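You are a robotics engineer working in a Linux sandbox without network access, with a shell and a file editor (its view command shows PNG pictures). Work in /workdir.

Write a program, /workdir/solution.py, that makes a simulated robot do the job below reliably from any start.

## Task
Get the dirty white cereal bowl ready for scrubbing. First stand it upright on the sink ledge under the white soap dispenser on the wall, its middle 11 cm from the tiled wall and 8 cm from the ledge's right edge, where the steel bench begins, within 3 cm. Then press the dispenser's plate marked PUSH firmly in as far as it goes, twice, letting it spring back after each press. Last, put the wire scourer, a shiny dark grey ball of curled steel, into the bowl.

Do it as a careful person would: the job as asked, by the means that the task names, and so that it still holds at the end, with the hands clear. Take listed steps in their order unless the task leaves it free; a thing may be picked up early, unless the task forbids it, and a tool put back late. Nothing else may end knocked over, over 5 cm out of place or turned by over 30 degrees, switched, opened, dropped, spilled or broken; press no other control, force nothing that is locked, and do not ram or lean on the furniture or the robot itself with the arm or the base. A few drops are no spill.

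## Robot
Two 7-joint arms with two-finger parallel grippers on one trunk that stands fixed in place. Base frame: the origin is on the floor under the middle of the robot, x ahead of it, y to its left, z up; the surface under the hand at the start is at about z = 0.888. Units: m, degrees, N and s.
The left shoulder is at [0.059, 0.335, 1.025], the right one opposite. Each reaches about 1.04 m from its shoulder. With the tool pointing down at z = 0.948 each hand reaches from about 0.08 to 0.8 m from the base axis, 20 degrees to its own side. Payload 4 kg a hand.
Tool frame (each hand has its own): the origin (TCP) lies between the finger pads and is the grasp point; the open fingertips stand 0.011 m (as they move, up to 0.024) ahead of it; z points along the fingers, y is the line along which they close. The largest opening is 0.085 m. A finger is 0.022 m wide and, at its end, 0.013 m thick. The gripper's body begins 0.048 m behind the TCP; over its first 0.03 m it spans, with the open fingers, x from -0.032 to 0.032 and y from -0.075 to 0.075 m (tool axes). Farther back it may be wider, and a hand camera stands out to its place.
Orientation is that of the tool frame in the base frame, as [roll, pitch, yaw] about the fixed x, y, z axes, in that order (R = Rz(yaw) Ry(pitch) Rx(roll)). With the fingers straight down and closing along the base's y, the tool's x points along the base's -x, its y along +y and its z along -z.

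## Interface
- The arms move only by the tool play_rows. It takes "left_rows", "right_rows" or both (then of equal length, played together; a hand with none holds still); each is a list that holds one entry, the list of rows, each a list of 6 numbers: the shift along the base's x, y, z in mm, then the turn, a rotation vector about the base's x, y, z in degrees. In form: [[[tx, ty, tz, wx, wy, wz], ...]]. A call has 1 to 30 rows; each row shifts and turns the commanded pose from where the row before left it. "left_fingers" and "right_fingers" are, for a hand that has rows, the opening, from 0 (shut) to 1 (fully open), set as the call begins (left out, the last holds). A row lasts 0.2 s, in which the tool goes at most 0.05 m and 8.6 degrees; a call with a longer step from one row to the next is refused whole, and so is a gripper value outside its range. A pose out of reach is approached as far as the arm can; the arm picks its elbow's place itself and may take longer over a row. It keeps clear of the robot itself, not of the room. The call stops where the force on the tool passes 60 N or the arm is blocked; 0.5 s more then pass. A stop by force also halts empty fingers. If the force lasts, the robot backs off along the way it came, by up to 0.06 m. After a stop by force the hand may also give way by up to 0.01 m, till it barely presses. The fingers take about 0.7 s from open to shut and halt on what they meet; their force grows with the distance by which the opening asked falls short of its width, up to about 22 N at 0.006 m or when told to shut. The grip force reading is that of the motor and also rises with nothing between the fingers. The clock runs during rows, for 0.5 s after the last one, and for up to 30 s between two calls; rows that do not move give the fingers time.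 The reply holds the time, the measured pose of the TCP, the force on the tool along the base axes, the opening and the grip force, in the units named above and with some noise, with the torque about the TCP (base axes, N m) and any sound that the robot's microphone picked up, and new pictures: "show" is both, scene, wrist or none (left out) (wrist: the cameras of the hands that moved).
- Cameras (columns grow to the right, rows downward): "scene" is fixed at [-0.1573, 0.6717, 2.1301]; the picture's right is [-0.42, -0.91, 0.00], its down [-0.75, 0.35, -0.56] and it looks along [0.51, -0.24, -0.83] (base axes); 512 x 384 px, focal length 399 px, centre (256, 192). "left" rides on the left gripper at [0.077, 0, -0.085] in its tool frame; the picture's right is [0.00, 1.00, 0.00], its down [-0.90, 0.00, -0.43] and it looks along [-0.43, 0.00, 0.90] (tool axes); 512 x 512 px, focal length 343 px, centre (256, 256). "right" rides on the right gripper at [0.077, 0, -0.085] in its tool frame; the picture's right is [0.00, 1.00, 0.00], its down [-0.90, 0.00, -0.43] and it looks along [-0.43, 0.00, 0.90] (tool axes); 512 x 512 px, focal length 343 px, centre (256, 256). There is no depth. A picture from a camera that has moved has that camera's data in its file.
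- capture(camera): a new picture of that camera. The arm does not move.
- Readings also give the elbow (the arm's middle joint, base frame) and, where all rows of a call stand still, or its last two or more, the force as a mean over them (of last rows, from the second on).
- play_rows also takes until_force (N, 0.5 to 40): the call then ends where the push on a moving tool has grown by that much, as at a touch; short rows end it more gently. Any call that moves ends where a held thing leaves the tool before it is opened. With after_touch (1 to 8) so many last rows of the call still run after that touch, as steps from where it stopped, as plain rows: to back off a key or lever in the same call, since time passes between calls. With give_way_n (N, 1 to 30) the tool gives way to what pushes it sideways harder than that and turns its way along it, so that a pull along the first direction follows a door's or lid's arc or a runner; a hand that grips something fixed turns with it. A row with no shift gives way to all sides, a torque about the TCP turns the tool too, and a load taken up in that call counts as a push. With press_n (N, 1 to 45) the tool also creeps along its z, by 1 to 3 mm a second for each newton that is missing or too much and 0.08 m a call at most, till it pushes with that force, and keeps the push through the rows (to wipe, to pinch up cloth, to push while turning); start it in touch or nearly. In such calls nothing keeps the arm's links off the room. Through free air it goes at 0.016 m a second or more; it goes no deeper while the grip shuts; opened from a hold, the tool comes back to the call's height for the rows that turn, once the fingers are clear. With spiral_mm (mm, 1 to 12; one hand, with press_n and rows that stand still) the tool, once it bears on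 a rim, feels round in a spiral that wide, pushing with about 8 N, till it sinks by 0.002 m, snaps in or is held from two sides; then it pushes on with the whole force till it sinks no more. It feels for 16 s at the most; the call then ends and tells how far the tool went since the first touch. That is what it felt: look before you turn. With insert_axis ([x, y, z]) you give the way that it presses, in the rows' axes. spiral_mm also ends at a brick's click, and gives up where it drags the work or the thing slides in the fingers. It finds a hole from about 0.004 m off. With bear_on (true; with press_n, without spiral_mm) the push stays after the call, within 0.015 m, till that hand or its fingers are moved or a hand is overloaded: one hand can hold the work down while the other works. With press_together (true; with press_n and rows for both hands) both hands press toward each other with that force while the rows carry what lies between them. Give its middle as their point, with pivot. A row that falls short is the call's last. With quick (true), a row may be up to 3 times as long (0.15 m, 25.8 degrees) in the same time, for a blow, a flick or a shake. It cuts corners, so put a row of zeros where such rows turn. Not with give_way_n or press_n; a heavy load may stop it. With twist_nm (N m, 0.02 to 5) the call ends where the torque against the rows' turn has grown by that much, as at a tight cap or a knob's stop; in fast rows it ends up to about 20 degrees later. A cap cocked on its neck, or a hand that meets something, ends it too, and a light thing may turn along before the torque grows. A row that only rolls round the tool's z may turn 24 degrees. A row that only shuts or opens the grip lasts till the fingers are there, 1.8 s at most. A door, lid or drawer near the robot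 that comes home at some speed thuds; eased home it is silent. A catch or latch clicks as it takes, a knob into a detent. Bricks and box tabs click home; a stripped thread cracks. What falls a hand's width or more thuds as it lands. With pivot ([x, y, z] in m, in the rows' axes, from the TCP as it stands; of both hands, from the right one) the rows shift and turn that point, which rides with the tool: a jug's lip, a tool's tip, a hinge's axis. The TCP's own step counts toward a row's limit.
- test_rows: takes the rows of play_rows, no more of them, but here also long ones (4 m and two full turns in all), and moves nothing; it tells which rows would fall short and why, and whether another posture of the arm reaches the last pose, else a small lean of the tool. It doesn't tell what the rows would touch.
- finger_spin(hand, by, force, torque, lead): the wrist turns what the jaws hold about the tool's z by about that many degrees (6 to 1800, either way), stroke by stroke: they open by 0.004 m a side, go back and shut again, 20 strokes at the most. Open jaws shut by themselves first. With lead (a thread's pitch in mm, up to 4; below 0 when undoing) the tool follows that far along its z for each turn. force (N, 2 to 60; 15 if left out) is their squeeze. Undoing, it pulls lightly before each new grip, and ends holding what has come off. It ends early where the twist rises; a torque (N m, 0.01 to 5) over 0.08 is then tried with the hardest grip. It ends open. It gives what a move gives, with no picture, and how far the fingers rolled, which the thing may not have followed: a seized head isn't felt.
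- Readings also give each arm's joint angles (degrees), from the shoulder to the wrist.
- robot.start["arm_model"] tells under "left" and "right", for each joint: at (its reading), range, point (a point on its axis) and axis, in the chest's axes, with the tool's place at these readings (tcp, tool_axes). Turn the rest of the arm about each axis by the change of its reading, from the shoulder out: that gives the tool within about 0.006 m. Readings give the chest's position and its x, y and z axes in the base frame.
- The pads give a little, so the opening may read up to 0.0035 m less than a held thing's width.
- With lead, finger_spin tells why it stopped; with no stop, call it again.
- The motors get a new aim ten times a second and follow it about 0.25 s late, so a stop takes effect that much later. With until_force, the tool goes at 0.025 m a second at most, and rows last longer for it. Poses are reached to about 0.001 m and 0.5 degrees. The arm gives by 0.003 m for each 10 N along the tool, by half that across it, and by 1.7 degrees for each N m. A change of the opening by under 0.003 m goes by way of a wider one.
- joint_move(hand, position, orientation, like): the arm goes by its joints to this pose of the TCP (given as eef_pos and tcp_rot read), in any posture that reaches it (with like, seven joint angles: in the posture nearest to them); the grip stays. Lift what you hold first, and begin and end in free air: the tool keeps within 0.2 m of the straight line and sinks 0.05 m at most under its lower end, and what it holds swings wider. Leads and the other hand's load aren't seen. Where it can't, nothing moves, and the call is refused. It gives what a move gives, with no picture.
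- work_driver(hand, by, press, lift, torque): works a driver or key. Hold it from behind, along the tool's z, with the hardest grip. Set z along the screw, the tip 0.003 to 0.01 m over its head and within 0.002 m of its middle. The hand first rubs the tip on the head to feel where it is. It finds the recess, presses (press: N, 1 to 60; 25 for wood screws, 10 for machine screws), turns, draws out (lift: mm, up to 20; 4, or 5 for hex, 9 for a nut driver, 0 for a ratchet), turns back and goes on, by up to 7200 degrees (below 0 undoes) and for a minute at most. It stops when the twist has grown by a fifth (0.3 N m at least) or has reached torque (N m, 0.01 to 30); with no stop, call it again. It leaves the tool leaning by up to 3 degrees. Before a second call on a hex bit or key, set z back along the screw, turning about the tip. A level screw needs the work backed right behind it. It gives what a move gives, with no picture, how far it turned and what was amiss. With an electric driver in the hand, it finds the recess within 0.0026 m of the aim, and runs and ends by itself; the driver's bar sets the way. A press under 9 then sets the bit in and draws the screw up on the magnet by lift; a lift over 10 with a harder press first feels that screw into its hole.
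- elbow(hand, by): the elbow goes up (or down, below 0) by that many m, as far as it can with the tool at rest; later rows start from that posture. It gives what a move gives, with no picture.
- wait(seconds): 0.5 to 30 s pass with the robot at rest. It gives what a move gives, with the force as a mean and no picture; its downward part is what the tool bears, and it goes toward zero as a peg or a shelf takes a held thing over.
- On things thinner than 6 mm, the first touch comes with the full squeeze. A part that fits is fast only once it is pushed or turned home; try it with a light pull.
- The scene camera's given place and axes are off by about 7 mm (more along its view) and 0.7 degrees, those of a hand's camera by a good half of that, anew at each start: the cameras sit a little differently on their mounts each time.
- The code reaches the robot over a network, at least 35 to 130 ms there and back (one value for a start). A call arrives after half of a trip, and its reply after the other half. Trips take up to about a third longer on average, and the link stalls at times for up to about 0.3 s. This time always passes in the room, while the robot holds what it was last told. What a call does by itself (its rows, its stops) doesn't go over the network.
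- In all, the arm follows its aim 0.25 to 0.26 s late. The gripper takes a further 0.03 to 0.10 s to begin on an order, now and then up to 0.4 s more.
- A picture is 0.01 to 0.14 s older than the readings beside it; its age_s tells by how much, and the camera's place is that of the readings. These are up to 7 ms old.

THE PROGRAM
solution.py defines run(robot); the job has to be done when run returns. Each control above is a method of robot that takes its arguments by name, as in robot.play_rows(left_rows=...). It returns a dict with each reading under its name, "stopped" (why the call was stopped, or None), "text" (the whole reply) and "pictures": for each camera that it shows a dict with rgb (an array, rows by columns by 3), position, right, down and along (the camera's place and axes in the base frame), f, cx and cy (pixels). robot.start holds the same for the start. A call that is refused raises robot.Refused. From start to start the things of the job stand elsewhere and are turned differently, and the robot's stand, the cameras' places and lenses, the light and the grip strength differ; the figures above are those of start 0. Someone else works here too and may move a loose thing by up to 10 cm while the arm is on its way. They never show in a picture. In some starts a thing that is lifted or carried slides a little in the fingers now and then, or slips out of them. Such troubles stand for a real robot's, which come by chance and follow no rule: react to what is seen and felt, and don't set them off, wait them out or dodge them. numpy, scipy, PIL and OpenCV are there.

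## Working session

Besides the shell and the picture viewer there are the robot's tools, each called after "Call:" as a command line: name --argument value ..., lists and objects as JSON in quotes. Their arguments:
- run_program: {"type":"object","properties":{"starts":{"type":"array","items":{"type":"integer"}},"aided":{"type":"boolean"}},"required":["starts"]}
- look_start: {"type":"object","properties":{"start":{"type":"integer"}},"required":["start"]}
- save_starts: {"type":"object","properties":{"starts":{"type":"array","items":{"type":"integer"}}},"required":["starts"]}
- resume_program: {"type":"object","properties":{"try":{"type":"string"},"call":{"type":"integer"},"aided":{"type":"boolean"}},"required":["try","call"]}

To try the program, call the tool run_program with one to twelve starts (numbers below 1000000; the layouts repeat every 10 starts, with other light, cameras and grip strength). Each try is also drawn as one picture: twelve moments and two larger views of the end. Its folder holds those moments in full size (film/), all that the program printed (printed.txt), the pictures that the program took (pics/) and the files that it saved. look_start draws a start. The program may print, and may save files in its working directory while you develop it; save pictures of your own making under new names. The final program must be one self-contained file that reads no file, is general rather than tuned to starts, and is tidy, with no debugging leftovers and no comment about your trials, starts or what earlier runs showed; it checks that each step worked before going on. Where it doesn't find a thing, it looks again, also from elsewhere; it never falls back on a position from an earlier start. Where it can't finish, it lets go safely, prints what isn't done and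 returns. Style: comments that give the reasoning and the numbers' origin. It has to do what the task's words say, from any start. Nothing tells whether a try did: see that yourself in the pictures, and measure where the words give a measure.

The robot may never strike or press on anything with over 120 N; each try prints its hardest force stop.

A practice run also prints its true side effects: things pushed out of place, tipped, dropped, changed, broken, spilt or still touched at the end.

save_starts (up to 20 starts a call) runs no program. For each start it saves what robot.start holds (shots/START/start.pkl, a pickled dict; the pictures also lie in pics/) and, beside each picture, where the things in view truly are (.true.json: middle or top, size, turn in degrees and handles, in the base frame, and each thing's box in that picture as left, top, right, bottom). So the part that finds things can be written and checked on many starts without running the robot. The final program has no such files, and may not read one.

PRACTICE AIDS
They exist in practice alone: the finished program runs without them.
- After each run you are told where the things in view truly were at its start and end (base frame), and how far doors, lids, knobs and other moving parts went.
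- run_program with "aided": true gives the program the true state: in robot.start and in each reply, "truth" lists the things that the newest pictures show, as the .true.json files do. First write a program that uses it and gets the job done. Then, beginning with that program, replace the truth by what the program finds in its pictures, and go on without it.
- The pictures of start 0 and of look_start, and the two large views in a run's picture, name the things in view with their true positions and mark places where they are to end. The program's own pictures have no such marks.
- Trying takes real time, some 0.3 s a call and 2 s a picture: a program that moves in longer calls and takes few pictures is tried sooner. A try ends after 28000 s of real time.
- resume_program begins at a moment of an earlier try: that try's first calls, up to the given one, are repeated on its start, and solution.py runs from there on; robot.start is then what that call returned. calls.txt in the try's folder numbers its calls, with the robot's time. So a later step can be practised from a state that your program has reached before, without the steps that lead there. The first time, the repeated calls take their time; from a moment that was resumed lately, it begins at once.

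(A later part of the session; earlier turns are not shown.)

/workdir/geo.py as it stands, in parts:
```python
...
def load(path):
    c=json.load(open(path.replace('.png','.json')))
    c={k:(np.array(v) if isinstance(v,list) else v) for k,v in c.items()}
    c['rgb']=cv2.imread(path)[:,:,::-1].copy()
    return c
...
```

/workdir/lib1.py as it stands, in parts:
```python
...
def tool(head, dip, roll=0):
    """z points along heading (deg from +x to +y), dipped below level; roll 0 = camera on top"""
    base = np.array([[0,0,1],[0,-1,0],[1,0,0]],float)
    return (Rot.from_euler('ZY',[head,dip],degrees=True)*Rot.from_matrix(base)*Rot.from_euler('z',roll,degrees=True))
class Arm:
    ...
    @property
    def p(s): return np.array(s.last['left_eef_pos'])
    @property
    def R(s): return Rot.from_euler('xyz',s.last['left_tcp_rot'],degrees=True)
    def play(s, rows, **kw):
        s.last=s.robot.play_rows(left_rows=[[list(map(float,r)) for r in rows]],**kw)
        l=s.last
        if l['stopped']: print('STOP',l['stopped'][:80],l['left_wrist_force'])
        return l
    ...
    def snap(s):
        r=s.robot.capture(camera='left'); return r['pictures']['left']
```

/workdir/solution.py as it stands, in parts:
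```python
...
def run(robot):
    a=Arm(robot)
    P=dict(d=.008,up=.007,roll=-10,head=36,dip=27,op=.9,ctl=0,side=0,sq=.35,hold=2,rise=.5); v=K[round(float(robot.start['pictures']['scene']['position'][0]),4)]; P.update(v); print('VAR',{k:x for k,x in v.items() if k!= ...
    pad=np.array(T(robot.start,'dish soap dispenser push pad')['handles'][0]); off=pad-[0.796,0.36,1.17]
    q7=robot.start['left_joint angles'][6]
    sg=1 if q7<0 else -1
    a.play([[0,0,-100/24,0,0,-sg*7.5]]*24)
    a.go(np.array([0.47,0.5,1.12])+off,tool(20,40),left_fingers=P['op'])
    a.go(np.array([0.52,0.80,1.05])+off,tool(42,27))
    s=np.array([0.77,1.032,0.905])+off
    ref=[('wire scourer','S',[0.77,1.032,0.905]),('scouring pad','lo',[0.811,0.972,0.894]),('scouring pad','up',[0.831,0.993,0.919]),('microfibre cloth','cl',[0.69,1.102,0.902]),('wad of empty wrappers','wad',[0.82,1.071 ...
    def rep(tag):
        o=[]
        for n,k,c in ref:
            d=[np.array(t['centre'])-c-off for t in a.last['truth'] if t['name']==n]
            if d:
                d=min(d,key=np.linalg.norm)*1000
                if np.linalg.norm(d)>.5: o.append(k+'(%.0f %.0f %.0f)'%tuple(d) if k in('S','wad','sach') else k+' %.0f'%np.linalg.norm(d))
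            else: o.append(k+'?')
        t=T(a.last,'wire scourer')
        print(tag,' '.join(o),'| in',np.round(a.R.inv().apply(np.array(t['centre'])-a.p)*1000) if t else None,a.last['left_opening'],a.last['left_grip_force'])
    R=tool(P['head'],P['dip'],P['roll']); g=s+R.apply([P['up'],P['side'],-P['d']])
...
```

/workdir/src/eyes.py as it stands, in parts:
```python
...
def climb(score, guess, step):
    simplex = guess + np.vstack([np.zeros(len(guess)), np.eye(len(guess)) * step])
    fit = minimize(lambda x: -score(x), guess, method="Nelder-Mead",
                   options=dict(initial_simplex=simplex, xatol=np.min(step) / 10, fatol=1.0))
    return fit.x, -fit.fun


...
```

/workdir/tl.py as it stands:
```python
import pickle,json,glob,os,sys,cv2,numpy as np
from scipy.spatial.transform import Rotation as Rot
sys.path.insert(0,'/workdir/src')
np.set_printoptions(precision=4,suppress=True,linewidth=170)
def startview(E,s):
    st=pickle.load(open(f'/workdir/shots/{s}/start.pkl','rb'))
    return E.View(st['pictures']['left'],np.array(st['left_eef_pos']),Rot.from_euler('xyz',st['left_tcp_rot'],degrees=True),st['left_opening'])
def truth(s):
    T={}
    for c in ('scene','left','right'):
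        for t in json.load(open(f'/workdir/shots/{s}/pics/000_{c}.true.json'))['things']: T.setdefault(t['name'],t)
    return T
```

```bash
cd /workdir && cat > src/sol.py <<'E'
"""Gets the dirty cereal bowl ready for scrubbing, with the left arm and its hand camera.

The program measures the tiled wall, the seam between ledge and bench and the plate marked PUSH,
stands the bowl under the dispenser, presses the plate twice and lays the wire scourer into the
bowl. It looks again just before each grasp and checks each step before the next.

Lengths are in m and angles in degrees. Places in the room are given as (out, left, z): out from
the wall, left of the seam, and above the floor.
"""
import itertools

import cv2
import numpy as np
from scipy.ndimage import map_coordinates
from scipy.optimize import minimize
from scipy.spatial.transform import Rotation

UP = np.array([0.0, 0.0, 1.0])

# From the task and the robot's description.
GOAL_OUT, GOAL_LEFT, GOAL_TOLERANCE = 0.11, 0.08, 0.03
BENCH_Z = 0.888
SHOULDER = np.array([0.059, 0.335, 1.025])
MOUNT = np.array([0.077, 0.0, -0.085])
FULL_OPENING = 0.085

# The arm's build: the wrist lies 0.31 behind the TCP, and the elbow's range keeps it between 0.27
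# and 0.735 from the shoulder. The limits here leave a margin to both.
WRIST_BACK, WRIST_NEAR, WRIST_FAR = 0.31, 0.32, 0.71

# The measures of the sink and of the things themselves.
LEDGE_Z, BASIN_Z = 0.880, 0.60
BASIN_OUT, BASIN_LEFT = (0.135, 0.59), (0.175, 0.79)
BOWL_RADIUS, BOWL_HEIGHT = 0.075, 0.068
BALL_RADIUS, BALL_RISE = 0.038, 0.025      # the scourer is flattened: its middle lies this high

# At this height the hand and its load pass over bowl and rack, and its camera under the tap.
TRAVEL_Z = 1.02
ATTEMPTS = 6


class Hitch(Exception):
    """Something slipped, moved, blocked the arm or wasn't seen. The step may be tried again."""


# ---------------------------------------------------------------- geometry

def level(heading):
    """The level unit vector at this angle from the base's x."""
    return np.array([np.cos(np.radians(heading)), np.sin(np.radians(heading)), 0.0])


def aim(heading, dip, roll=0):
    """The tool pointing along a heading, dipped below level. At roll 0 the camera is on top."""
    ahead = Rotation.from_matrix([[0, 0, 1], [0, -1, 0], [1, 0, 0]])
    return Rotation.from_euler("ZYX", [heading, dip, roll], degrees=True) * ahead


def behind(place, turn, distance):
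    """The place that lies this far back along the tool's axis."""
    return place - turn.apply([0, 0, distance])


def wrist_reach(place, turn):
    return np.linalg.norm(behind(place, turn, WRIST_BACK) - SHOULDER)


def apart(first, second):
    """The distance between two places as seen from above."""
    return np.linalg.norm((first - second)[:2])


def plane(origin, first, firsts, second, seconds):
    """A grid of points: rows step along the first direction, columns along the second."""
    return origin + firsts[:, None, None] * first + seconds[None, :, None] * second


class Room:
    """The sink's frame, hung on a point at the wall's foot and on the heading toward the wall."""

    def __init__(self, corner, yaw):
        self.corner, self.yaw = corner, yaw
        self.axes = np.array([-level(yaw), level(yaw + 90), UP])

    def point(self, out, left, z):
        return self.corner + np.array([out, left, z]) @ self.axes

    def pose(self, out, left, z, heading, dip):
        return self.point(out, left, z), aim(self.yaw + heading, dip)

    def measure(self, points):
        return np.moveaxis((points - self.corner) @ self.axes.T, -1, 0)

    def over_basin(self, points):
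        """How far the points lie within the basin's outline; below 0 outside it."""
        out, left, _ = self.measure(points)
        return np.min([out - BASIN_OUT[0], BASIN_OUT[1] - out,
                       left - BASIN_LEFT[0], BASIN_LEFT[1] - left], axis=0)


# ---------------------------------------------------------------- seeing

def blur(image, sigma):
    return cv2.GaussianBlur(image, (0, 0), sigma)


def sample(image, pixels):
    return map_coordinates(image, [pixels[..., 1], pixels[..., 0]], order=1, mode="nearest")


def ramp(values, zero_at, one_at):
    return np.clip((values - zero_at) / (one_at - zero_at), 0, 1)


def dark_lines(image, size):
    """How much darker than its surroundings each stroke is that is thinner than size."""
    return cv2.morphologyEx(image, cv2.MORPH_BLACKHAT, np.ones(size, np.uint8))


def climb(score, guess, step):
    """The summit of score next to guess, to a tenth of step, and its height."""
    simplex = guess + np.vstack([np.zeros(len(guess)), np.eye(len(guess)) * step])
    fit = minimize(lambda x: -score(x), guess, method="Nelder-Mead",
                   options=dict(initial_simplex=simplex, xatol=np.min(step) / 10, fatol=np.inf))
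    return fit.x, -fit.fun


class View:
    """A picture of the hand camera, with the hand's state when it was taken."""

    def __init__(self, picture, hand):
        self.rgb = np.asarray(picture["rgb"], np.float32)
        # Steps in the logarithm are ratios of brightness, which light and exposure leave alone.
        # The 10 keeps the grain of black parts from counting.
        self.log = np.log(self.rgb.mean(axis=2) + 10)
        self.axes = np.array([picture[key] for key in ("right", "down", "along")], float)
        self.focal = picture["f"]
        self.centre = np.array([picture["cx"], picture["cy"]]) - 0.5
        self.tcp, self.turn, self.opening = hand.tcp, hand.turn, hand.opening
        self.mount = hand.mount

    @property
    def eye(self):
        return self.tcp + self.turn.apply(self.mount)

    def project(self, points):
        q = (points - self.eye) @ self.axes.T
        return self.centre + self.focal * q[..., :2] / np.maximum(q[..., 2:], 1e-3)

    def at_height(self, pixels, z):
        """Where the pixels' rays come down to the height z."""
        rays = (pixels - self.centre) / self.focal @ self.axes[:2] + self.axes[2]
        return self.eye + rays * (z - self.eye[2]) / np.minimum(rays[..., 2:], -1e-3)

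    def flatten(self, image, points, outside=0):
        """The image as it falls on a grid of points in the room."""
        pixels = self.project(points).astype(np.float32)
        return cv2.remap(image, pixels, None, cv2.INTER_LINEAR, borderValue=outside)


def find_mount(views):
    """Where the camera really sits on the tool, from pictures with the fingers fully open.

    It is off by about as much as the fingers have to spare beside the scourer. The black rubber
    pads (22 x 37.5 x 2 mm, ending 11 mm ahead of the TCP) are at a known place in every picture,
    so the camera is shifted till their outline lies on edges from dark to light.
    """
    view = views[0]
    image = blur(np.mean([v.log for v in views], axis=0), 1.0)
    y = view.opening / 2
    outline = np.array([[0.011, y + 0.002, -0.0265], [0.011, y + 0.002, 0.011],
                        [0.011, y, 0.011], [-0.011, y, 0.011], [-0.011, y, -0.0265]])
    edges, normals = [], []
    for side in (-1, 1):
        corners = view.tcp + view.turn.apply(outline * [1, side, 1])
        for a, b in (corners[0:2], corners[2:4], corners[3:5]):
            du, dv = view.project(b) - view.project(a)
            edges.append(a + np.linspace(0.1, 0.9, 15)[:, None] * (b - a))
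            normals.append([1.5 * side * np.array([-dv, du]) / np.hypot(du, dv)])
    edges, normals = np.array(edges), np.array(normals)

    def contrast(shifts):
        pixels = view.project(edges - view.turn.apply(shifts)[..., None, None, :])
        step = sample(image, pixels + normals) - sample(image, pixels - normals)
        return np.tanh(step / 0.6).mean(axis=(-1, -2))

    shifts = np.array(list(itertools.product(np.linspace(-0.018, 0.018, 31), repeat=3)))
    shift, score = climb(contrast, shifts[np.argmax(contrast(shifts))], 0.0005)
    note("mount", score, shift)
    return view.mount + shift if score > 0.45 else view.mount


def find_wall(views):
    """The upright plane on which the grout lines of two views fall together, as a Room."""
    lines = [blur(dark_lines(view.log, (11, 11)), 2.0) for view in views]
    middle = np.mean([view.eye[1] for view in views])
    # Tiles are bare between the steel upstand (top 0.98) and the dispenser's foot (1.14).
    across, heights = np.arange(-0.3, 0.3, 0.003), np.arange(1.0, 1.14, 0.003)

    def agreement(wall):
        points = plane(np.array([wall[0], middle, 0]), level(wall[1] + 90), across, UP, heights)
        a, b = (view.flatten(image, points, np.nan) for view, image in zip(views, lines))
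        both = np.isfinite(a + b)
        return np.corrcoef(a[both], b[both])[0, 1] if both.mean() > 0.25 else 0.0

    guess = max(itertools.product(np.arange(0.75, 1.1, 0.005), range(-12, 13, 4)), key=agreement)
    (x, yaw), score = climb(agreement, np.array(guess), np.array([0.003, 1.0]))
    note("wall", score, np.array([x, yaw]))
    return Room(np.array([x, middle, 0]), yaw) if score > 0.5 else None


def find_plate(views, room):
    """The middle of the word PUSH: the point before the wall at which all views read it."""
    canvas = np.zeros((200, 500), np.uint8)
    cv2.putText(canvas, "PUSH", (40, 150), cv2.FONT_HERSHEY_SIMPLEX, 4, 255, 16)
    x, y, w, h = cv2.boundingRect(canvas)
    # At 1 mm a pixel: dark lettering of 43 x 12 mm with blank plate around it.
    word = cv2.resize(canvas[y:y + h, x:x + w], (43, 12), interpolation=cv2.INTER_AREA)
    word = -blur(np.pad(word, 10).astype(np.float32), 1.0)
    word = (word - word.mean()) / (word.std() * word.size)

    heights, rights = np.arange(1.35, 1.0, -0.001), np.arange(-0.3, 0.3, 0.001)
    best, plate = 0.0, None
    for out in np.arange(0.06, 0.15, 0.002):
        points = plane(room.point(out, 0, 0), UP, heights, level(room.yaw - 90), rights)
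        match = 1.0
        for view in views:
            flat = blur(view.flatten(view.log, points), 1.0)
            mean, square = (cv2.blur(image, word.shape[::-1]) for image in (flat, flat * flat))
            # The floor under the spread keeps blank parts from correlating by chance.
            spread = np.sqrt(np.abs(square - mean ** 2) + 0.02 ** 2)
            match = np.minimum(match, cv2.filter2D(flat, -1, word) / spread)
        if match.max() > best:
            best, plate = match.max(), points[np.unravel_index(np.argmax(match), match.shape)]
    note("plate", best, plate)
    return plate if best > 0.6 else None


def find_seam(views, room, plate):
    """The room hung on the seam, the thin dark joint where the bench begins.

    The goal is both under the dispenser and GOAL_LEFT from the seam, which tells where to seek
    it and keeps out the sink's moulding to its left and the rack's wires to its right.
    """
    lefts = room.measure(plate)[1] - GOAL_LEFT + np.arange(-0.035, 0.035, 0.001)
    points = plane(room.point(0, 0, BENCH_Z), room.axes[0], np.arange(0.05, 0.35, 0.002),
                   room.axes[1], lefts)
    darkness = np.mean([np.median(dark_lines(blur(view.flatten(view.log, points), 1.0), (1, 7)), axis=0)
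                        for view in views], axis=0)
    note("seam", darkness.max(), room.point(0, lefts[np.argmax(darkness)], 0))
    if darkness.max() < 0.03:
        return None
    return Room(room.point(0, lefts[np.argmax(darkness)], 0), room.yaw)


def find_bowl(view):
    """The middle of the upright bowl's rim: a level circle of its size, lighter within than without.

    The size tells it from the plate and the ramekin, the closed sharp edge from glare on steel.
    """
    cell = 0.002
    image = blur(view.log, 1.0)
    spokes = np.array([level(angle) for angle in range(0, 360, 6)])
    points = plane(UP * (LEDGE_Z + BOWL_HEIGHT), level(0), np.arange(0.1, 1.1, cell),
                   level(90), np.arange(-0.3, 1.0, cell))
    flat = view.flatten(image, points, np.nan)
    votes = np.zeros_like(flat)
    for spoke in spokes[:, :2]:
        inner, outer = (np.roll(flat, -np.round(spoke * radius / cell).astype(int), (0, 1))
                        for radius in (BOWL_RADIUS - 0.003, BOWL_RADIUS + 0.003))
        votes += np.nan_to_num(np.tanh((inner - outer) / 0.2))

    def contrast(centre):
        rim = view.project(centre + BOWL_RADIUS * spokes)
        along = np.roll(rim, 1, 0) - np.roll(rim, -1, 0)
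        outward = 2 * along[:, ::-1] * [1, -1] / np.linalg.norm(along, axis=1, keepdims=True)
        return np.tanh((sample(image, rim - outward) - sample(image, rim + outward)) / 0.3).mean()

    centre, score = climb(contrast, points[np.unravel_index(np.argmax(votes), votes.shape)], cell)
    note("bowl", score, centre)
    return centre if score > 0.5 and abs(centre[2] - LEDGE_Z - BOWL_HEIGHT) < 0.02 else None


def wire_map(view, zoom):
    """From 0 to 1, how much each pixel of the zoomed picture looks like curled steel.

    Curls have edges in all directions (unlike seams and rims), no colour (unlike the cloth and the
    green pads) and gaps darker than most of the picture (unlike print and glare).
    """
    rgb = cv2.resize(view.rgb, None, fx=zoom, fy=zoom, interpolation=cv2.INTER_AREA)
    grey = blur(np.log(rgb.mean(axis=2) + 10), 0.7)
    du, dv = np.gradient(grey)
    uu, vv, uv = (blur(product, 2.5) for product in (du * du, dv * dv, du * dv))
    curly = np.sqrt(np.abs((uu + vv) / 2 - np.hypot((uu - vv) / 2, uv)))
    tint = np.log(blur(rgb, 1.5) + 10)
    tint -= tint.mean(axis=2, keepdims=True)
    # The picture is mostly steel, so its median tint is the camera's colour cast.
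    colour = np.linalg.norm(tint - np.median(tint, axis=(0, 1)), axis=2)
    dark = np.median(grey) - blur(cv2.erode(grey, np.ones((3, 3), np.uint8)), 1.5)
    return ramp(curly, 0.015, 0.06) * ramp(colour, 0.25, 0.12) * ramp(dark, 0.0, 0.35)


def find_scourer(view, room):
    """The scourer's middle, on the worktop or the basin's floor: a lone disc of curls.

    The disc must have the size that the ball would show there, which leaves out the drain's plug;
    it must be curly throughout and plain around, which leaves out the tap's reflections.
    """
    def radius_at(places):
        return view.focal * BALL_RADIUS / ((places - view.eye) @ view.axes[2])

    spokes = np.array([level(angle)[:2] for angle in range(0, 360, 15)], np.float32)
    size = 22       # pictures are zoomed to this radius, at which a curl is still a pixel thick
    best, ball = 0.0, None
    for radius in np.geomspace(16, 100, 11):
        zoom = size / radius
        wire = blur(wire_map(view, zoom), 3.5)
        pixels = np.dstack(np.indices(wire.shape, np.float32)[::-1])
        inside, around = (np.array([cv2.remap(wire, pixels + step, None, cv2.INTER_LINEAR) for step in steps])
                          for steps in (0.6 * size * spokes[::3], 1.4 * size * spokes[::2]))
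        score = (inside.mean(axis=0) + inside.min(axis=0)) / 2 - around.mean(axis=0)
        top, low = (view.at_height((pixels + 0.5) / zoom - 0.5, z + BALL_RISE) for z in (LEDGE_Z, BASIN_Z))
        falls = room.over_basin(top) > BALL_RADIUS
        places = np.where(falls[..., None], low, top)
        score *= (np.abs(radius_at(places) / radius - 1) < 0.12) & (~falls | (room.over_basin(low) > 0))
        if score.max() > best:
            best, ball = score.max(), places[np.unravel_index(np.argmax(score), score.shape)]
    if best < 0.65:
        note("scourer", best, ball)
        return None

    # The disc's edge gives its middle more finely than its body does.
    size = 36
    zoom = size / radius_at(ball)
    wire = blur(wire_map(view, zoom), 2.0)

    def contrast(circle):
        inner, outer = (sample(wire, circle[:2] + (circle[2] + step) * spokes) for step in (-4, 4))
        return np.mean(inner - outer)

    circle, _ = climb(contrast, np.append((view.project(ball) + 0.5) * zoom - 0.5, size), 1.5)
    ball = view.at_height((circle[:2] + 0.5) / zoom - 0.5, ball[2])
    note("scourer", best, ball)
    return ball


# ---------------------------------------------------------------- moving

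class Hand:
    """The left hand, moved along straight lines."""

    def __init__(self, robot):
        self.robot, self.reading, self.mount = robot, robot.start, MOUNT

    @property
    def tcp(self):
        return np.array(self.reading["left_eef_pos"])

    @property
    def turn(self):
        return Rotation.from_euler("xyz", self.reading["left_tcp_rot"], degrees=True)

    @property
    def opening(self):
        return self.reading["left_opening"]

    @property
    def force(self):
        return np.array(self.reading["left_wrist_force"])

    def look(self):
        # A picture is up to 0.14 s older than its readings, so the arm first comes to rest.
        self.play([np.zeros(6)], show="wrist")
        return View(self.reading["pictures"]["left"], self)

    def play(self, rows, **options):
        """Plays rows (mm and degrees). True if a touch that was asked for ended them."""
        for first in range(0, len(rows), 30):
            chunk = np.array(rows[first:first + 30], float).tolist()
            self.reading = self.robot.play_rows(left_rows=[chunk], **options)
            why = self.reading["stopped"]
            if why and "as much as was asked" in why:
                return True
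            if why:
                raise Hitch(why.split(";")[0])
        return False

    def move(self, *poses, step=0.035, **options):
        """Goes through the poses, step m and 7 degrees a row at most. True if it touched."""
        rows, place, turn = [], self.tcp, self.turn
        for next_place, next_turn in poses:
            shift, spin = next_place - place, (next_turn * turn.inv()).as_rotvec(degrees=True)
            count = int(max(np.linalg.norm(shift) / step, np.linalg.norm(spin) / 7)) + 1
            rows += [np.append(1000 * shift, spin) / count] * count
            place, turn = next_place, next_turn
        if self.play(rows, **options):
            return True
        if np.linalg.norm(self.tcp - place) > 0.015:
            raise Hitch("the arm fell short of a pose")
        return False

    def grip(self, opening):
        """Sets the fingers to an opening in m; the rows at rest give them their 0.7 s."""
        self.play([np.zeros(6)] * 3, left_fingers=opening / FULL_OPENING)


class Job:
    def __init__(self, robot):
        self.hand = Hand(robot)
        self.views = [View(robot.start["pictures"]["left"], self.hand)]
        self.room = self.plate = self.goal = self.bowl = None
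        self.holding = False

    # ------------------------------------------------------------ the room

    def turn_camera_forward(self):
        """Spins the hanging hand, the way that unwinds the last joint, till its camera leads.

        Meanwhile it sinks, so that the wrist is under the wall shelf before it goes forward.
        """
        hand = self.hand
        x, y, _ = hand.turn.apply([1, 0, 0])
        spin = min(np.array([-360, 0, 360]) - np.degrees(np.arctan2(y, x)),
                   key=lambda angle: abs(hand.reading["left_joint angles"][6] - angle))
        hand.play([np.array([0, 0, 1000 * (1.18 - hand.tcp[2]), 0, 0, spin]) / 30] * 30, left_fingers=1)

    def survey(self):
        """Finds wall, plate and seam from two viewpoints, or else from two others."""
        self.turn_camera_forward()
        for y in (0.33, 0.22, 0.40):
            # The pair differs sideways and in height, so both kinds of grout line give depth.
            pair = []
            for place, dip in (([0.52, y - 0.07, 1.18], 22), ([0.52, y + 0.07, 1.22], 25)):
                self.hand.move((np.array(place), aim(0, dip)))
                pair.append(self.hand.look())
            self.views += pair
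            self.hand.mount = find_mount(self.views)
            for view in self.views:
                view.mount = self.hand.mount
            wall = find_wall(pair)
            self.plate = find_plate(pair, wall) if wall else None
            self.room = find_seam(pair, wall, self.plate) if self.plate is not None else None
            if self.room:
                self.goal = self.room.point(GOAL_OUT, GOAL_LEFT, LEDGE_Z + BOWL_HEIGHT)
                return
        raise Hitch("the wall, the dispenser or the ledge's edge was not found")

    def search(self, find, lookouts, name):
        for lookout in lookouts:
            self.hand.move(self.room.pose(*lookout))
            place = find(self.hand.look())
            if place is not None:
                return place
        raise Hitch(f"the {name} was not found")

    def withdraw(self):
        """Backs out along the tool's axis up to the travelling height."""
        hand = self.hand
        if hand.tcp[2] < LEDGE_Z - 0.03:
            # Out of the basin by way of its middle, which is clear of the tap.
            hand.move((behind(hand.tcp, hand.turn, 0.04), hand.turn), (self.basin_gate, hand.turn))
        fall = -hand.turn.apply([0, 0, 1])[2]
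        if hand.tcp[2] < TRAVEL_Z - 0.005:
            hand.move((behind(hand.tcp, hand.turn, (TRAVEL_Z - hand.tcp[2]) / fall), hand.turn))

    @property
    def basin_gate(self):
        return self.room.point(0.40, 0.47, LEDGE_Z)

    def let_go(self):
        """Sets down what the fingers still hold, on whatever is below, and backs away."""
        hand = self.hand
        if self.holding and hand.opening > 0.003:
            floor = BASIN_Z if self.room.over_basin(hand.tcp) > 0.06 else LEDGE_Z
            hand.move((np.append(hand.tcp[:2], floor + 0.035), hand.turn), step=0.005, until_force=3)
            hand.grip(min(hand.opening + 0.04, FULL_OPENING))
        self.holding = False
        self.withdraw()

    def attempt(self, step):
        """Runs a step, and after a hitch frees the hand and runs it again."""
        for remaining in reversed(range(ATTEMPTS)):
            try:
                return step()
            except Hitch as hitch:
                print(f"Hitch: {hitch}.")
                self.let_go()
                if not remaining:
                    raise

    # ------------------------------------------------------------ the bowl

    def rim_grip(self, bowl, side):
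        """The pose that pinches the rim at this bearing from the bowl's middle.

        The fingers lean 20 degrees, as the bowl's wall does, so the bowl stays level in them.
        The TCP is on that wall 12 mm below the lip, where its radius is 69 mm.
        """
        return bowl + 0.069 * level(side) - 0.012 * UP, aim(side + 180, 70, 90)

    def grip_side(self, bowl):
        """The side of the rim that faces the room, or one more to the left if that is too near
        the shoulder to be reached. The rack stands on the right."""
        for side in self.room.yaw + np.arange(170, 80, -10):
            if wrist_reach(*self.rim_grip(bowl, side)) > WRIST_NEAR:
                break
        return side

    def look_for_bowl(self):
        # The ledge's back half, its front half, and the bench beside each.
        lookouts = [(0.26, 0.09, 1.12, 0, 40), (0.48, 0.10, 1.18, 0, 70),
                    (0.45, -0.08, 1.18, 0, 60), (0.40, 0.12, 1.20, 0, 45)]
        if self.bowl is not None and self.room.measure(self.bowl)[0] > 0.28:
            lookouts.insert(0, lookouts.pop(1))
        self.bowl = self.search(find_bowl, lookouts, "bowl")

    def pick_bowl(self):
        hand = self.hand
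        side = self.grip_side(self.bowl)
        # Someone may have moved the bowl, so it is looked at twice more on the way in. At the
        # second look the fingertips are 2 cm above the rim.
        for distance in (0.11, 0.05):
            place, turn = self.rim_grip(self.bowl, side)
            hand.move((behind(place, turn, distance), turn), left_fingers=0.55)
            seen = find_bowl(hand.look())
            moved = seen is None or apart(seen, self.bowl) > 0.025
            self.bowl = self.bowl if seen is None else seen
            if moved:
                raise Hitch("the bowl is no longer where it was")
        place, turn = self.rim_grip(self.bowl, side)
        hand.move((behind(place, turn, 0.04), turn))
        if hand.move((place, turn), step=0.005, until_force=6):
            raise Hitch("a finger came down on the bowl")
        hand.grip(0)
        self.holding = True
        # Flat pads on the curved wall stay about 11 mm apart.
        if not 0.004 < hand.opening < 0.02:
            raise Hitch("the fingers did not close on the bowl's rim")
        return side

    def carry_bowl(self, side):
        """Along the ledge, only 25 mm above it: a bowl that slips out lands whole and upright."""
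        hand, room = self.hand, self.room
        lift, last_side = 0.025 * UP, self.grip_side(self.goal)
        goal = np.append(self.goal[:2], self.bowl[2])
        hand.move((hand.tcp + lift, hand.turn), step=0.008)
        # First over to the goal's line, so that the way along it passes the rack.
        out, _, z = room.measure(self.bowl)
        line = room.point(out, GOAL_LEFT + 0.01, z)
        hand.move(*[self.rim_grip(line + share * (goal - line) + lift, side + share * (last_side - side))
                    for share in np.linspace(0, 1, 5)], step=0.02)
        if hand.opening < 0.003:
            raise Hitch("the bowl slipped out")
        self.bowl = goal
        if not hand.move(self.rim_grip(goal - 0.02 * UP, last_side), step=0.003, until_force=4):
            raise Hitch("the ledge was not felt under the bowl")
        hand.grip(0.042)
        self.holding = False
        self.withdraw()

    def place_bowl(self):
        if self.bowl is not None and apart(self.bowl, self.goal) > GOAL_TOLERANCE / 2:
            self.carry_bowl(self.pick_bowl())
        self.look_for_bowl()
        # Half the tolerance is left for the error of the measurement.
        if apart(self.bowl, self.goal) > GOAL_TOLERANCE / 2:
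            raise Hitch("the bowl is not at its place")

    # ------------------------------------------------------------ the dispenser

    def press_twice(self):
        hand, room = self.hand, self.room
        ahead, turn = level(room.yaw), aim(room.yaw, 0)
        hand.move((self.plate - 0.11 * ahead, turn))
        near = find_plate([self.views[-1], hand.look()], room)
        plate = self.plate if near is None else near
        hand.grip(0)
        # The shut fingertips are 24 mm ahead of the TCP, so this leaves 20 mm of air.
        clear = plate - 0.044 * ahead
        hand.move((clear, turn))
        for _ in range(2):
            if not hand.move((plate, turn), step=0.002, until_force=3):
                raise Hitch("the plate was not felt")
            touch, pushed = hand.tcp, 0
            # The spring holds about 9 N at the end of its 12 mm. 25 N is well past it, and each
            # 3 mm more only bends the arm by 10 N.
            while -hand.force @ ahead < 25 and pushed < 36:
                step = 3 if pushed else 15
                hand.play([np.append(3 * ahead, [0, 0, 0])] * (step // 3) + [np.zeros(6)] * 2)
                pushed += step
            travel, force = (hand.tcp - touch) @ ahead, -hand.force @ ahead
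            # Back to where the plate was first felt: if it has sprung back, it is felt there again.
            hand.play([np.append(-pushed / 5 * ahead, [0, 0, 0])] * 5 + [np.zeros(6)] * 5)
            spring = -hand.force @ ahead
            note("press", force, np.array([travel, spring, (touch - plate) @ ahead]))
            hand.move((clear, turn), step=0.005)
            hand.play([np.zeros(6)] * 5)
            if force < 25 or travel < 0.005:
                raise Hitch("the plate did not go in to its stop")
        hand.move((plate - 0.12 * ahead, turn))

    # ------------------------------------------------------------ the scourer

    def crowded(self, ball):
        """Whether the scourer lies behind the basin, where the cleaning things stand."""
        out, left, z = self.room.measure(ball)
        return z > LEDGE_Z and out < 0.22 and left > 0.3

    def scourer_turn(self, ball):
        room = self.room
        if self.crowded(ball):
            # From over the basin, the one free side. The arm only reaches the back corner with a
            # dip under 30; a heading of 36 halves the gap between the bottles and the cupboard;
            # the roll lifts the finger that is over the ledge and its flat pads.
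            return aim(room.yaw + 36, 27, -10)
        # Elsewhere: the steepest grasp in reach that keeps clear of the basin's sides, the wall
        # with its dispenser and the bowl. The hand is taken as balls (x, y, z, radius in the tool
        # frame) at the fingertips, the knuckles, the camera and along the wrist.
        parts = np.array([[0, 0.048, 0.005, 0.012], [0, -0.048, 0.005, 0.012], [0, 0.055, -0.06, 0.025],
                          [0, -0.055, -0.06, 0.025], [0.07, 0, -0.09, 0.04], [0, 0, -0.15, 0.05],
                          [0, 0, -0.23, 0.05], [0, 0, -WRIST_BACK, 0.06]])
        bearing = np.degrees(np.arctan2(*(ball - SHOULDER)[1::-1]))
        best, choice = -np.inf, None
        for swing, dip, roll in itertools.product(range(-30, 31, 15), range(40, 81, 5), range(-75, 76, 15)):
            turn = aim(bearing + swing, dip, roll)
            if not WRIST_NEAR < wrist_reach(ball, turn) < WRIST_FAR:
                continue
            points = ball + turn.apply(parts[:, :3])
            out, _, z = room.measure(points)
            gaps = np.min([np.maximum(z - LEDGE_Z, room.over_basin(points)), out - np.where(z > 1.0, 0.12, 0.03),
                           np.linalg.norm(points - self.bowl + 0.02 * UP, axis=1) - BOWL_RADIUS], axis=0)
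            worth = 1000 * np.minimum(gaps - parts[:, 3], 0.015).sum() - (abs(swing) + abs(roll) + abs(dip - 70)) / 30
            if worth > best:
                best, choice = worth, turn
        if choice is None:
            raise Hitch("the scourer is out of reach")
        return choice

    def look_for_scourer(self):
        # Behind the basin, down into it, along the ledge, and the front of ledge and bench.
        lookouts = [(0.40, 0.49, 1.06, 42, 27), (0.40, 0.42, 1.04, 25, 50), (0.48, 0.42, 1.08, 25, 75),
                    (0.30, 0.10, 1.12, 0, 45), (0.48, 0.10, 1.18, 0, 70)]
        return self.search(lambda view: find_scourer(view, self.room), lookouts, "scourer")

    def pick_scourer(self):
        hand = self.hand
        hand.grip(0.080)
        ball = self.look_for_scourer()
        turn = self.scourer_turn(ball)
        if ball[2] < LEDGE_Z:
            hand.move((self.basin_gate + 0.14 * UP, turn), (self.basin_gate, turn))
        # The TCP stops 8 mm short of the ball's middle and 7 mm above it: deep enough for a firm
        # hold, and the fingertips stay off what lies behind and below.
        offset = turn.apply([0.007, 0, -0.008]) if self.crowded(ball) else 0.004 * UP
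        for distance in (0.13, 0.06):
            hand.move((behind(ball + offset, turn, distance), turn))
            seen = find_scourer(hand.look(), self.room)
            if seen is None or np.linalg.norm(seen - ball) > 0.03:
                raise Hitch("the scourer is no longer where it was")
            ball = seen
        hand.move((behind(ball + offset, turn, 0.05), turn))
        if hand.move((ball + offset, turn), step=0.004, until_force=6):
            raise Hitch("a finger met something beside the scourer")
        if self.crowded(ball):
            self.ease_out(turn)
        for opening in (0.021, 0.010):
            hand.play([np.zeros(6)], left_fingers=opening / FULL_OPENING)
        hand.grip(0)
        self.holding = True
        # The ball squeezes to about 15 mm.
        if hand.opening < 0.004:
            raise Hitch("the fingers closed on nothing")

    def ease_out(self, turn):
        """Closes in stages while drawing back and up.

        The fingertips advance as they close and the soft ball bulges; either would push it into
        what stands behind it. The early step to the right keeps the left finger off the cloth.
        """
        back = turn.apply([0, 0, -1]) * [1, 1, 0]
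        back /= np.linalg.norm(back)
        axes = np.array([back, np.cross(UP, back), UP])
        # The opening, then the shift back, to the right and up, all in mm.
        for opening, *shift in STAGES:
            row = np.append(np.array(shift) @ axes / 2, [0, 0, 0])
            self.hand.play([row, row], left_fingers=opening / 1000 / FULL_OPENING)
        self.hand.move((self.hand.tcp + 0.025 * back + 0.02 * UP, turn), step=0.006)

    def deliver_scourer(self):
        hand, room = self.hand, self.room
        self.withdraw()
        if room.measure(hand.tcp)[1] > 0.3:
            hand.move((room.point(0.40, 0.47, TRAVEL_Z), hand.turn))
        # From here the bowl shows above the ball in the fingers.
        hand.move(room.pose(0.36, 0.14, 1.05, 10, 50), room.pose(0.26, 0.09, 1.07, 0, 50))
        seen = find_bowl(hand.look())
        if hand.opening < 0.004:
            raise Hitch("the scourer slipped out")
        out, left, z = room.measure(self.bowl if seen is None else seen)
        # The camera stands 14 cm above the TCP and the dispenser hangs 20 cm above the rim, so
        # the hand comes in low and at a slant. At the rim's height the ball meets the bottom.
        hand.move(room.pose(out + 0.035, left, z + 0.055, 0, 50), step=0.02)
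        hand.move(room.pose(out + 0.005, left, z - 0.003, 0, 50), step=0.005, until_force=4)
        hand.grip(0.076)
        self.holding = False
        self.withdraw()

    def scourer_in_bowl(self):
        self.look_for_bowl()
        ball = find_scourer(self.hand.look(), self.room)
        return ball is not None and apart(ball, self.bowl) < BOWL_RADIUS - BALL_RADIUS / 2

    def place_scourer(self):
        if self.room.measure(self.hand.tcp)[0] < 0.2 and self.scourer_in_bowl():
            return
        self.hand.move(self.room.pose(0.38, 0.16, 1.12, 15, 35))
        self.pick_scourer()
        self.deliver_scourer()
        if not self.scourer_in_bowl():
            raise Hitch("the scourer is not in the bowl")


STAGES = [(76, 1, 3, 0), (71, 2, 2, 1), (67, 2, 1, 1), (63, 2, 0, 2), (59, 2, 0, 3), (53, 2, 0, 3),
          (45, 3, 0, 3), (36, 4, 0, 2)]


def note(*what):
    pass


def run(robot):
    job = Job(robot)
    try:
        job.survey()
        job.bowl = find_bowl(job.views[0])
        job.attempt(job.place_bowl)
        job.press_twice()
        job.attempt(job.place_scourer)
        job.attempt(job.place_bowl)
        job.hand.move(job.room.pose(0.36, 0.10, 1.16, 0, 40))
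        print("Done.")
    except (Hitch, robot.Refused) as hitch:
        print("Not done:", hitch)
E
cat > src/dev.py <<'E'

# ======================= dev wrapper (never in the final program)
import pickle, time
LOG=[]; NOTES=[]; CUR={}
def _T(name):
    for t in CUR['hand'].reading.get('truth',[]):
        if t['name']==name: return t
def note(kind,score,val):
    ref=None
    if kind=='bowl' and _T('cereal bowl'): ref=np.array(_T('cereal bowl')['centre'])+[0,0,.034]
    if kind=='scourer' and _T('wire scourer'): ref=np.array(_T('wire scourer')['centre'])
    if kind=='plate': ref=CUR.get('pad')
    if kind=='seam' and 'pad' in CUR: ref=CUR['pad']*[1,1,0]+[.104,-.07,0]
    s=f'{kind} {score:.2f} '
    if val is None: s+='-'
    elif ref is not None: s+='e'+str(np.round((val-ref)*1000).astype(int).tolist())
    else: s+=str(np.round(val,4).tolist())
    NOTES.append(f"{CUR['hand'].reading['time_s']:.0f}s "+s)
_View=View.__init__
def _vi(self,picture,hand):
    _View(self,picture,hand); CUR['hand']=hand
    LOG.append(dict(pic={k:(cv2.imencode('.png',np.asarray(v,np.uint8))[1] if k=='rgb' else v) for k,v in picture.items()},reading={k:v for k,v in hand.reading.items() if k not in('pictures','text','arm_model')},mount=hand.mount))
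View.__init__=_vi
_play=Hand.play; CALLS=[]
def _pl(self,rows,**o):
    try: return _play(self,rows,**o)
    finally:
        r=self.reading; CALLS.append(f"{r['time_s']:.1f} n{len(rows)} {o} p{r['left_eef_pos']} F{r['left_wrist_force']} op{r['left_opening']} q{[round(x) for x in r['left_joint angles']]} el{r['left_elbow']} {(r['stopped'] or '')[:70]}")
Hand.play=_pl
_run=run
def run(robot):
    for t in robot.start.get('truth',[]):
        if 'push pad' in t['name']: CUR['pad']=np.array(t['handles'][0])
    t=time.process_time()
    try: _run(robot)
    finally:
        pickle.dump(LOG,open('log.pkl','wb')); open('notes.txt','w').write('\n'.join(NOTES)+'\n'); open('moves.txt','w').write('\n'.join(CALLS)+'\n')
        print('cpu %.0f'%(time.process_time()-t),'sim',CUR['hand'].reading['time_s'])
E
cat src/sol.py src/dev.py > solution.py; python3 - <<'E'
import sys; sys.path.insert(0,'src')
import sol,numpy as np
from scipy.spatial.transform import Rotation as Rot
exec(open('lib1.py').read())
print((sol.aim(36,27,-10)*tool(36,27,-10).inv()).magnitude())
az=120;e=sol.level(az);t=np.radians(20);z=-e*np.sin(t)-np.array([0,0,np.cos(t)]); x=np.array([e[1],-e[0],0])
R=Rot.from_matrix(np.c_[x,np.cross(z,x),z])
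for r in(90,-90): print(r,(sol.aim(az+180,70,r)*R.inv()).magnitude())
E
```

```text
2.423651445728339e-16
90 3.141592653589793
-90 3.776959528958051e-16
```

```bash
cd /workdir && python3 - <<'E'
s=open('src/sol.py').read()
def rep(a,b):
    global s
    assert s.count(a)==1,(s.count(a),a)
    s=s.replace(a,b)
rep("aim(side + 180, 70, 90)","aim(side + 180, 70, -90)")
rep('''        self.robot, self.reading, self.mount = robot, robot.start, MOUNT
''','''        self.robot, self.reading, self.mount = robot, robot.start, MOUNT
        self.view = View(robot.start["pictures"]["left"], self)
''')
rep('''        return View(self.reading["pictures"]["left"], self)
''','''        self.view = View(self.reading["pictures"]["left"], self)
        return self.view
''')
rep('''[View(robot.start["pictures"]["left"], self.hand)]''','[self.hand.view]')
rep('''            self.hand.move(self.room.pose(*lookout))
''','''            self.hand.move(lookout, left_fingers=1)
''')
rep('''    def search(self, find, lookouts, name):
''','''    def lookout_over(self, place):
        """The pose that points at a place on the worktop from 24 cm, which shows it above the
        fingers. It is steep near the robot, for reach, and flat near the wall, under the shelf."""
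        turn = aim(self.room.yaw, np.interp(self.room.measure(place)[0], [0.2, 0.55], [45, 80]))
        return behind(place, turn, 0.24), turn

    def ledge_lookouts(self):
        """Three overlapping views along the ledge and one over the bench beside it."""
        return [self.lookout_over(self.room.point(out, left, LEDGE_Z + BOWL_HEIGHT))
                for out, left in ((0.13, 0.1), (0.31, 0.1), (0.49, 0.1), (0.49, -0.1))]

    def search(self, find, lookouts, name):
''')
i=s.index("        # The ledge's back half"); j=s.index("    def pick_bowl")
s=s[:i]+'''        last = [] if self.bowl is None else [self.lookout_over(self.bowl)]
        self.bowl = self.search(find_bowl, last + self.ledge_lookouts(), "bowl")

'''+s[j:]
i=s.index("    def place_bowl"); j=s.index("    # ------------------------------------------------------------ the dispenser")
s=s[:i]+'''    def bowl_at_goal(self):
        self.look_for_bowl()
        # Half the tolerance is left for the error of the measurement.
        return apart(self.bowl, self.goal) < GOAL_TOLERANCE / 2

    def place_bowl(self):
        if not self.bowl_at_goal():
            self.carry_bowl(self.pick_bowl())
            if not self.bowl_at_goal():
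                raise Hitch("the bowl is not at its place")

'''+s[j:]
i=s.index("        # Behind the basin, down into it"); j=s.index("    def pick_scourer")
s=s[:i]+'''        # Behind the basin, down into its far and its near half, then the ledge.
        lookouts = [self.room.pose(*pose) for pose in ((0.40, 0.49, 1.06, 42, 27), (0.40, 0.42, 1.04, 25, 50),
                                                       (0.48, 0.42, 1.08, 25, 75))]
        return self.search(lambda view: find_scourer(view, self.room), lookouts + self.ledge_lookouts(), "scourer")

'''+s[j:]
rep("        hand.grip(0.080)\n","")
rep("hand.move((behind(ball + offset, turn, distance), turn))","hand.move((behind(ball + offset, turn, distance), turn), left_fingers=0.080 / FULL_OPENING)")
rep("ball = find_scourer(self.hand.look(), self.room)\n        return","ball = find_scourer(self.hand.view, self.room)\n        return")
open('src/sol.py','w').write(s)
E
cat src/sol.py src/dev.py > solution.py; python3 -c "import solution"
```

```text
(no output)
```

Call:
run_program --starts '[0,2]' --aided true

```text
start 0: the program ran to its end; ended at 162 s after 74 calls; force stops 0; side effects: none; picture: runs/010_start0/film.png
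truly, at the start (base frame, m): cereal bowl middle [0.38, 0.395, 0.914], turned -90.0 degrees; sink ledge top [0.54, 0.395, 0.88], turned -90.0 degrees; dish soap dispenser push pad middle [0.802, 0.36, 1.172], slid to -0.0 (shut 0.0, open 0.012); wire scourer middle [0.77, 1.032, 0.905]; dish brush middle [0.528, -0.33, 0.908], turned 86.0 degrees; teaspoon middle [0.48, -0.435, 0.895], turned -88.0 degrees; ramekin middle [0.595, -0.1, 0.935], turned -90.0 degrees; sponge middle [0.69, -0.25, 0.904]; spoon middle [0.48, 0.02, 0.897], turned -86.0 degrees; dinner plate middle [0.71, -0.48, 0.9], turned -90.0 degrees; top drawer middle [0.354, -0.542, 0.732], slid to 0.0 (shut 0.0, open 0.42)
truly, at the end (base frame, m): cereal bowl middle [0.79, 0.37, 0.914], turned -60.0 degrees; sink ledge top [0.54, 0.395, 0.88], turned -90.0 degrees; dish soap dispenser push pad middle [0.802, 0.36, 1.172], slid to -0.0 (shut 0.0, open 0.012); wire scourer middle [0.786, 0.375, 0.915]; dish brush middle [0.528, -0.33, 0.908], turned 86.0 degrees; teaspoon middle [0.48, -0.435, 0.895], turned -88.0 degrees; mug middle [0.595, 0.16, 0.959], turned 60.0 degrees; spray trigger middle [0.834, 0.583, 1.112], turned to -0.0 degrees (shut 0.0, open 20.0); spray head middle [0.83, 0.607, 1.023], turned -80.0 degrees; ramekin middle [0.595, -0.1, 0.935], turned -90.0 degrees; sponge middle [0.69, -0.25, 0.904]; tap lever middle [0.75, 0.688, 0.979], turned to 0.0 degrees (shut 0.0, open 38.0); spoon middle [0.48, 0.02, 0.897], turned -86.0 degrees; spray bottle middle [0.826, 0.628, 0.998], turned -80.0 degrees; tap spout middle [0.729, 0.77, 1.199], turned to 0.0 degrees (shut -55.0, open 55.0); dinner plate middle [0.71, -0.48, 0.9], turned -90.0 degrees
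truly, parts that move: dish soap dispenser push pad slides from 0 (shut) to 12 (open) mm: -0 at the start, -0 to 12 on the way, -0 at the end; top drawer slides from 0 (shut) to 420 (open) mm: 0 at the start, 0 to 0 on the way, 0 at the end; spray trigger turns from 0 (shut) to 20 (open) degrees: -0 at the start, -0 to -0 on the way, -0 at the end; tap spout turns from -55 (shut) to 55 (open) degrees: 0 at the start, 0 to 0 on the way, 0 at the end; tap lever turns from 0 (shut) to 38 (open) degrees: 0 at the start, 0 to 0 on the way, 0 at the end; tap heat knob turns from 0 (shut) to 60 (open) degrees: -0 at the start, -0 to -0 on the way, -0 at the end; cream cleaner flip lid turns from 0 (shut) to 165 (open) degrees: 150 at the start, 150 to 150 on the way, 150 at the end
Done.
cpu 30 sim 161.8

start 2: the program ran to its end; ended at 158 s after 74 calls; force stops 0; side effects: none; picture: runs/010_start2/film.png
truly, at the start (base frame, m): cereal bowl middle [0.355, 0.273, 0.914], turned 179.0 degrees; sink ledge top [0.59, 0.295, 0.88], turned -90.0 degrees; dish soap dispenser push pad middle [0.852, 0.26, 1.172], slid to -0.0 (shut 0.0, open 0.012); wire scourer middle [0.82, 0.932, 0.905]; dish brush middle [0.578, -0.43, 0.908], turned 86.0 degrees; teaspoon middle [0.53, -0.535, 0.895], turned -88.0 degrees; spoon middle [0.53, -0.08, 0.897], turned -86.0 degrees; ramekin middle [0.645, -0.2, 0.935], turned -90.0 degrees; sponge middle [0.74, -0.35, 0.904]
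truly, at the end (base frame, m): cereal bowl middle [0.834, 0.231, 0.92], turned -121.0 degrees; sink ledge top [0.59, 0.295, 0.88], turned -90.0 degrees; dish soap dispenser push pad middle [0.852, 0.26, 1.172], slid to -0.0 (shut 0.0, open 0.012); wire scourer middle [0.832, 0.245, 0.918]; mug middle [0.645, 0.06, 0.959], turned 60.0 degrees; dish brush middle [0.578, -0.43, 0.908], turned 86.0 degrees; teaspoon middle [0.53, -0.535, 0.895], turned -88.0 degrees; spoon middle [0.53, -0.08, 0.897], turned -86.0 degrees; ramekin middle [0.645, -0.2, 0.935], turned -90.0 degrees; spray trigger middle [0.884, 0.483, 1.112], turned to -0.0 degrees (shut 0.0, open 20.0); dish rack middle [0.725, -0.06, 0.951], turned -90.0 degrees; spray head middle [0.88, 0.507, 1.023], turned -80.0 degrees; sponge middle [0.74, -0.35, 0.904]
truly, parts that move: dish soap dispenser push pad slides from 0 (shut) to 12 (open) mm: -0 at the start, -0 to 12 on the way, -0 at the end; spray trigger turns from 0 (shut) to 20 (open) degrees: -0 at the start, -0 to -0 on the way, -0 at the end; tap spout turns from -55 (shut) to 55 (open) degrees: 0 at the start, 0 to 0 on the way, 0 at the end; tap lever turns from 0 (shut) to 38 (open) degrees: 0 at the start, 0 to 0 on the way, 0 at the end; cream cleaner flip lid turns from 0 (shut) to 165 (open) degrees: 150 at the start, 150 to 150 on the way, 150 at the end; tap heat knob turns from 0 (shut) to 60 (open) degrees: -0 at the start, -0 to -0 on the way, -0 at the end
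Done.
cpu 30 sim 157.5
```

```bash
cd /workdir && for s in 0 2; do cat runs/010_start$s/notes.txt | tr '\n' ';'; echo; done; cat >> tl.py <<'E'
class H: pass
def logviews(E,d):
    L=pickle.load(open(f'/workdir/runs/{d}/log.pkl','rb')); out=[]
    for l in L:
        r=l['reading']; h=H(); h.tcp=np.array(r['left_eef_pos']); h.turn=Rot.from_euler('xyz',r['left_tcp_rot'],degrees=True); h.opening=r['left_opening']; h.mount=L[-1]['mount']
        p=dict(l['pic']); p['rgb']=cv2.imdecode(p['rgb'],1); v=E.View(p,h); v.truth={}; v.all=r.get('truth',[]); v.t=r['time_s']
        for t in r.get('truth',[]): v.truth.setdefault(t['name'],t)
        out.append(v)
    return out
def montage(vs,cols=4,sc=.6,name='tmp/m.png'):
    ims=[]
    for i,v in enumerate(vs):
        im=cv2.resize(v.rgb[:,:,::-1].astype(np.uint8),None,fx=sc,fy=sc,interpolation=cv2.INTER_AREA); cv2.putText(im,'%.0fs'%v.t,(4,16),0,.55,(0,255,255),2); ims.append(im)
    while len(ims)%cols: ims.append(ims[0]*0)
    cv2.imwrite('/workdir/'+name,np.vstack([np.hstack(ims[i:i+cols]) for i in range(0,len(ims),cols)]))
E
python3 -c "
from tl import *
import sol
montage(logviews(sol,'010_start2'),5,.6)"
```

```text
13s mount 0.74 [0.0007, 0.0023, -0.0053];13s wall 0.89 [0.8973, 0.0933];13s plate 0.92 e[-1, -1, 2];13s seam 0.20 e[-3, 1, 0];13s bowl 0.89 e[1, 0, 2];26s bowl 0.75 e[-2, 0, 1];30s bowl 0.73 e[0, -1, 0];32s bowl 0.60 e[0, -1, -1];54s bowl 0.93 e[-1, 0, 0];59s plate 0.93 e[-7, 0, 5];81s press 30.10 [0.0101, 3.2992, -0.0143];96s press 30.80 [0.0096, 2.5974, -0.0139];106s scourer 0.92 e[-2, -3, 0];112s scourer 0.92 e[-1, -1, 0];115s scourer 0.86 e[-2, -1, 0];144s bowl 0.85 e[-1, 0, -1];156s bowl 0.93 e[-1, 0, 0];156s scourer 0.93 e[-1, -1, -10];160s bowl 0.93 e[-1, 0, -1];
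13s mount 0.81 [0.0065, 0.0006, -0.004];13s wall 0.70 [0.9369, 2.2451];13s plate 0.88 e[-2, -1, 1];13s seam 0.03 e[-6, -41, 0];13s bowl 0.89 e[-1, 1, 0];27s bowl 0.68 e[-2, 1, -1];30s bowl 0.67 e[-1, -1, 0];32s bowl 0.59 e[-1, 0, 0];56s bowl 0.60 e[2, 5, -15];59s plate 0.82 e[-2, 0, 2];81s press 30.43 [0.0098, 2.9311, -0.0185];95s press 32.86 [0.01, 3.8657, -0.0186];105s scourer 0.94 e[-2, -2, 0];110s scourer 0.95 e[-2, 1, 0];114s scourer 0.92 e[-2, -1, 0];141s bowl 0.53 e[8, 0, -11];152s bowl 0.56 e[2, 5, -13];152s scourer 0.92 e[4, 0, -13];155s bowl 0.57 e[2, 5, -14];
```

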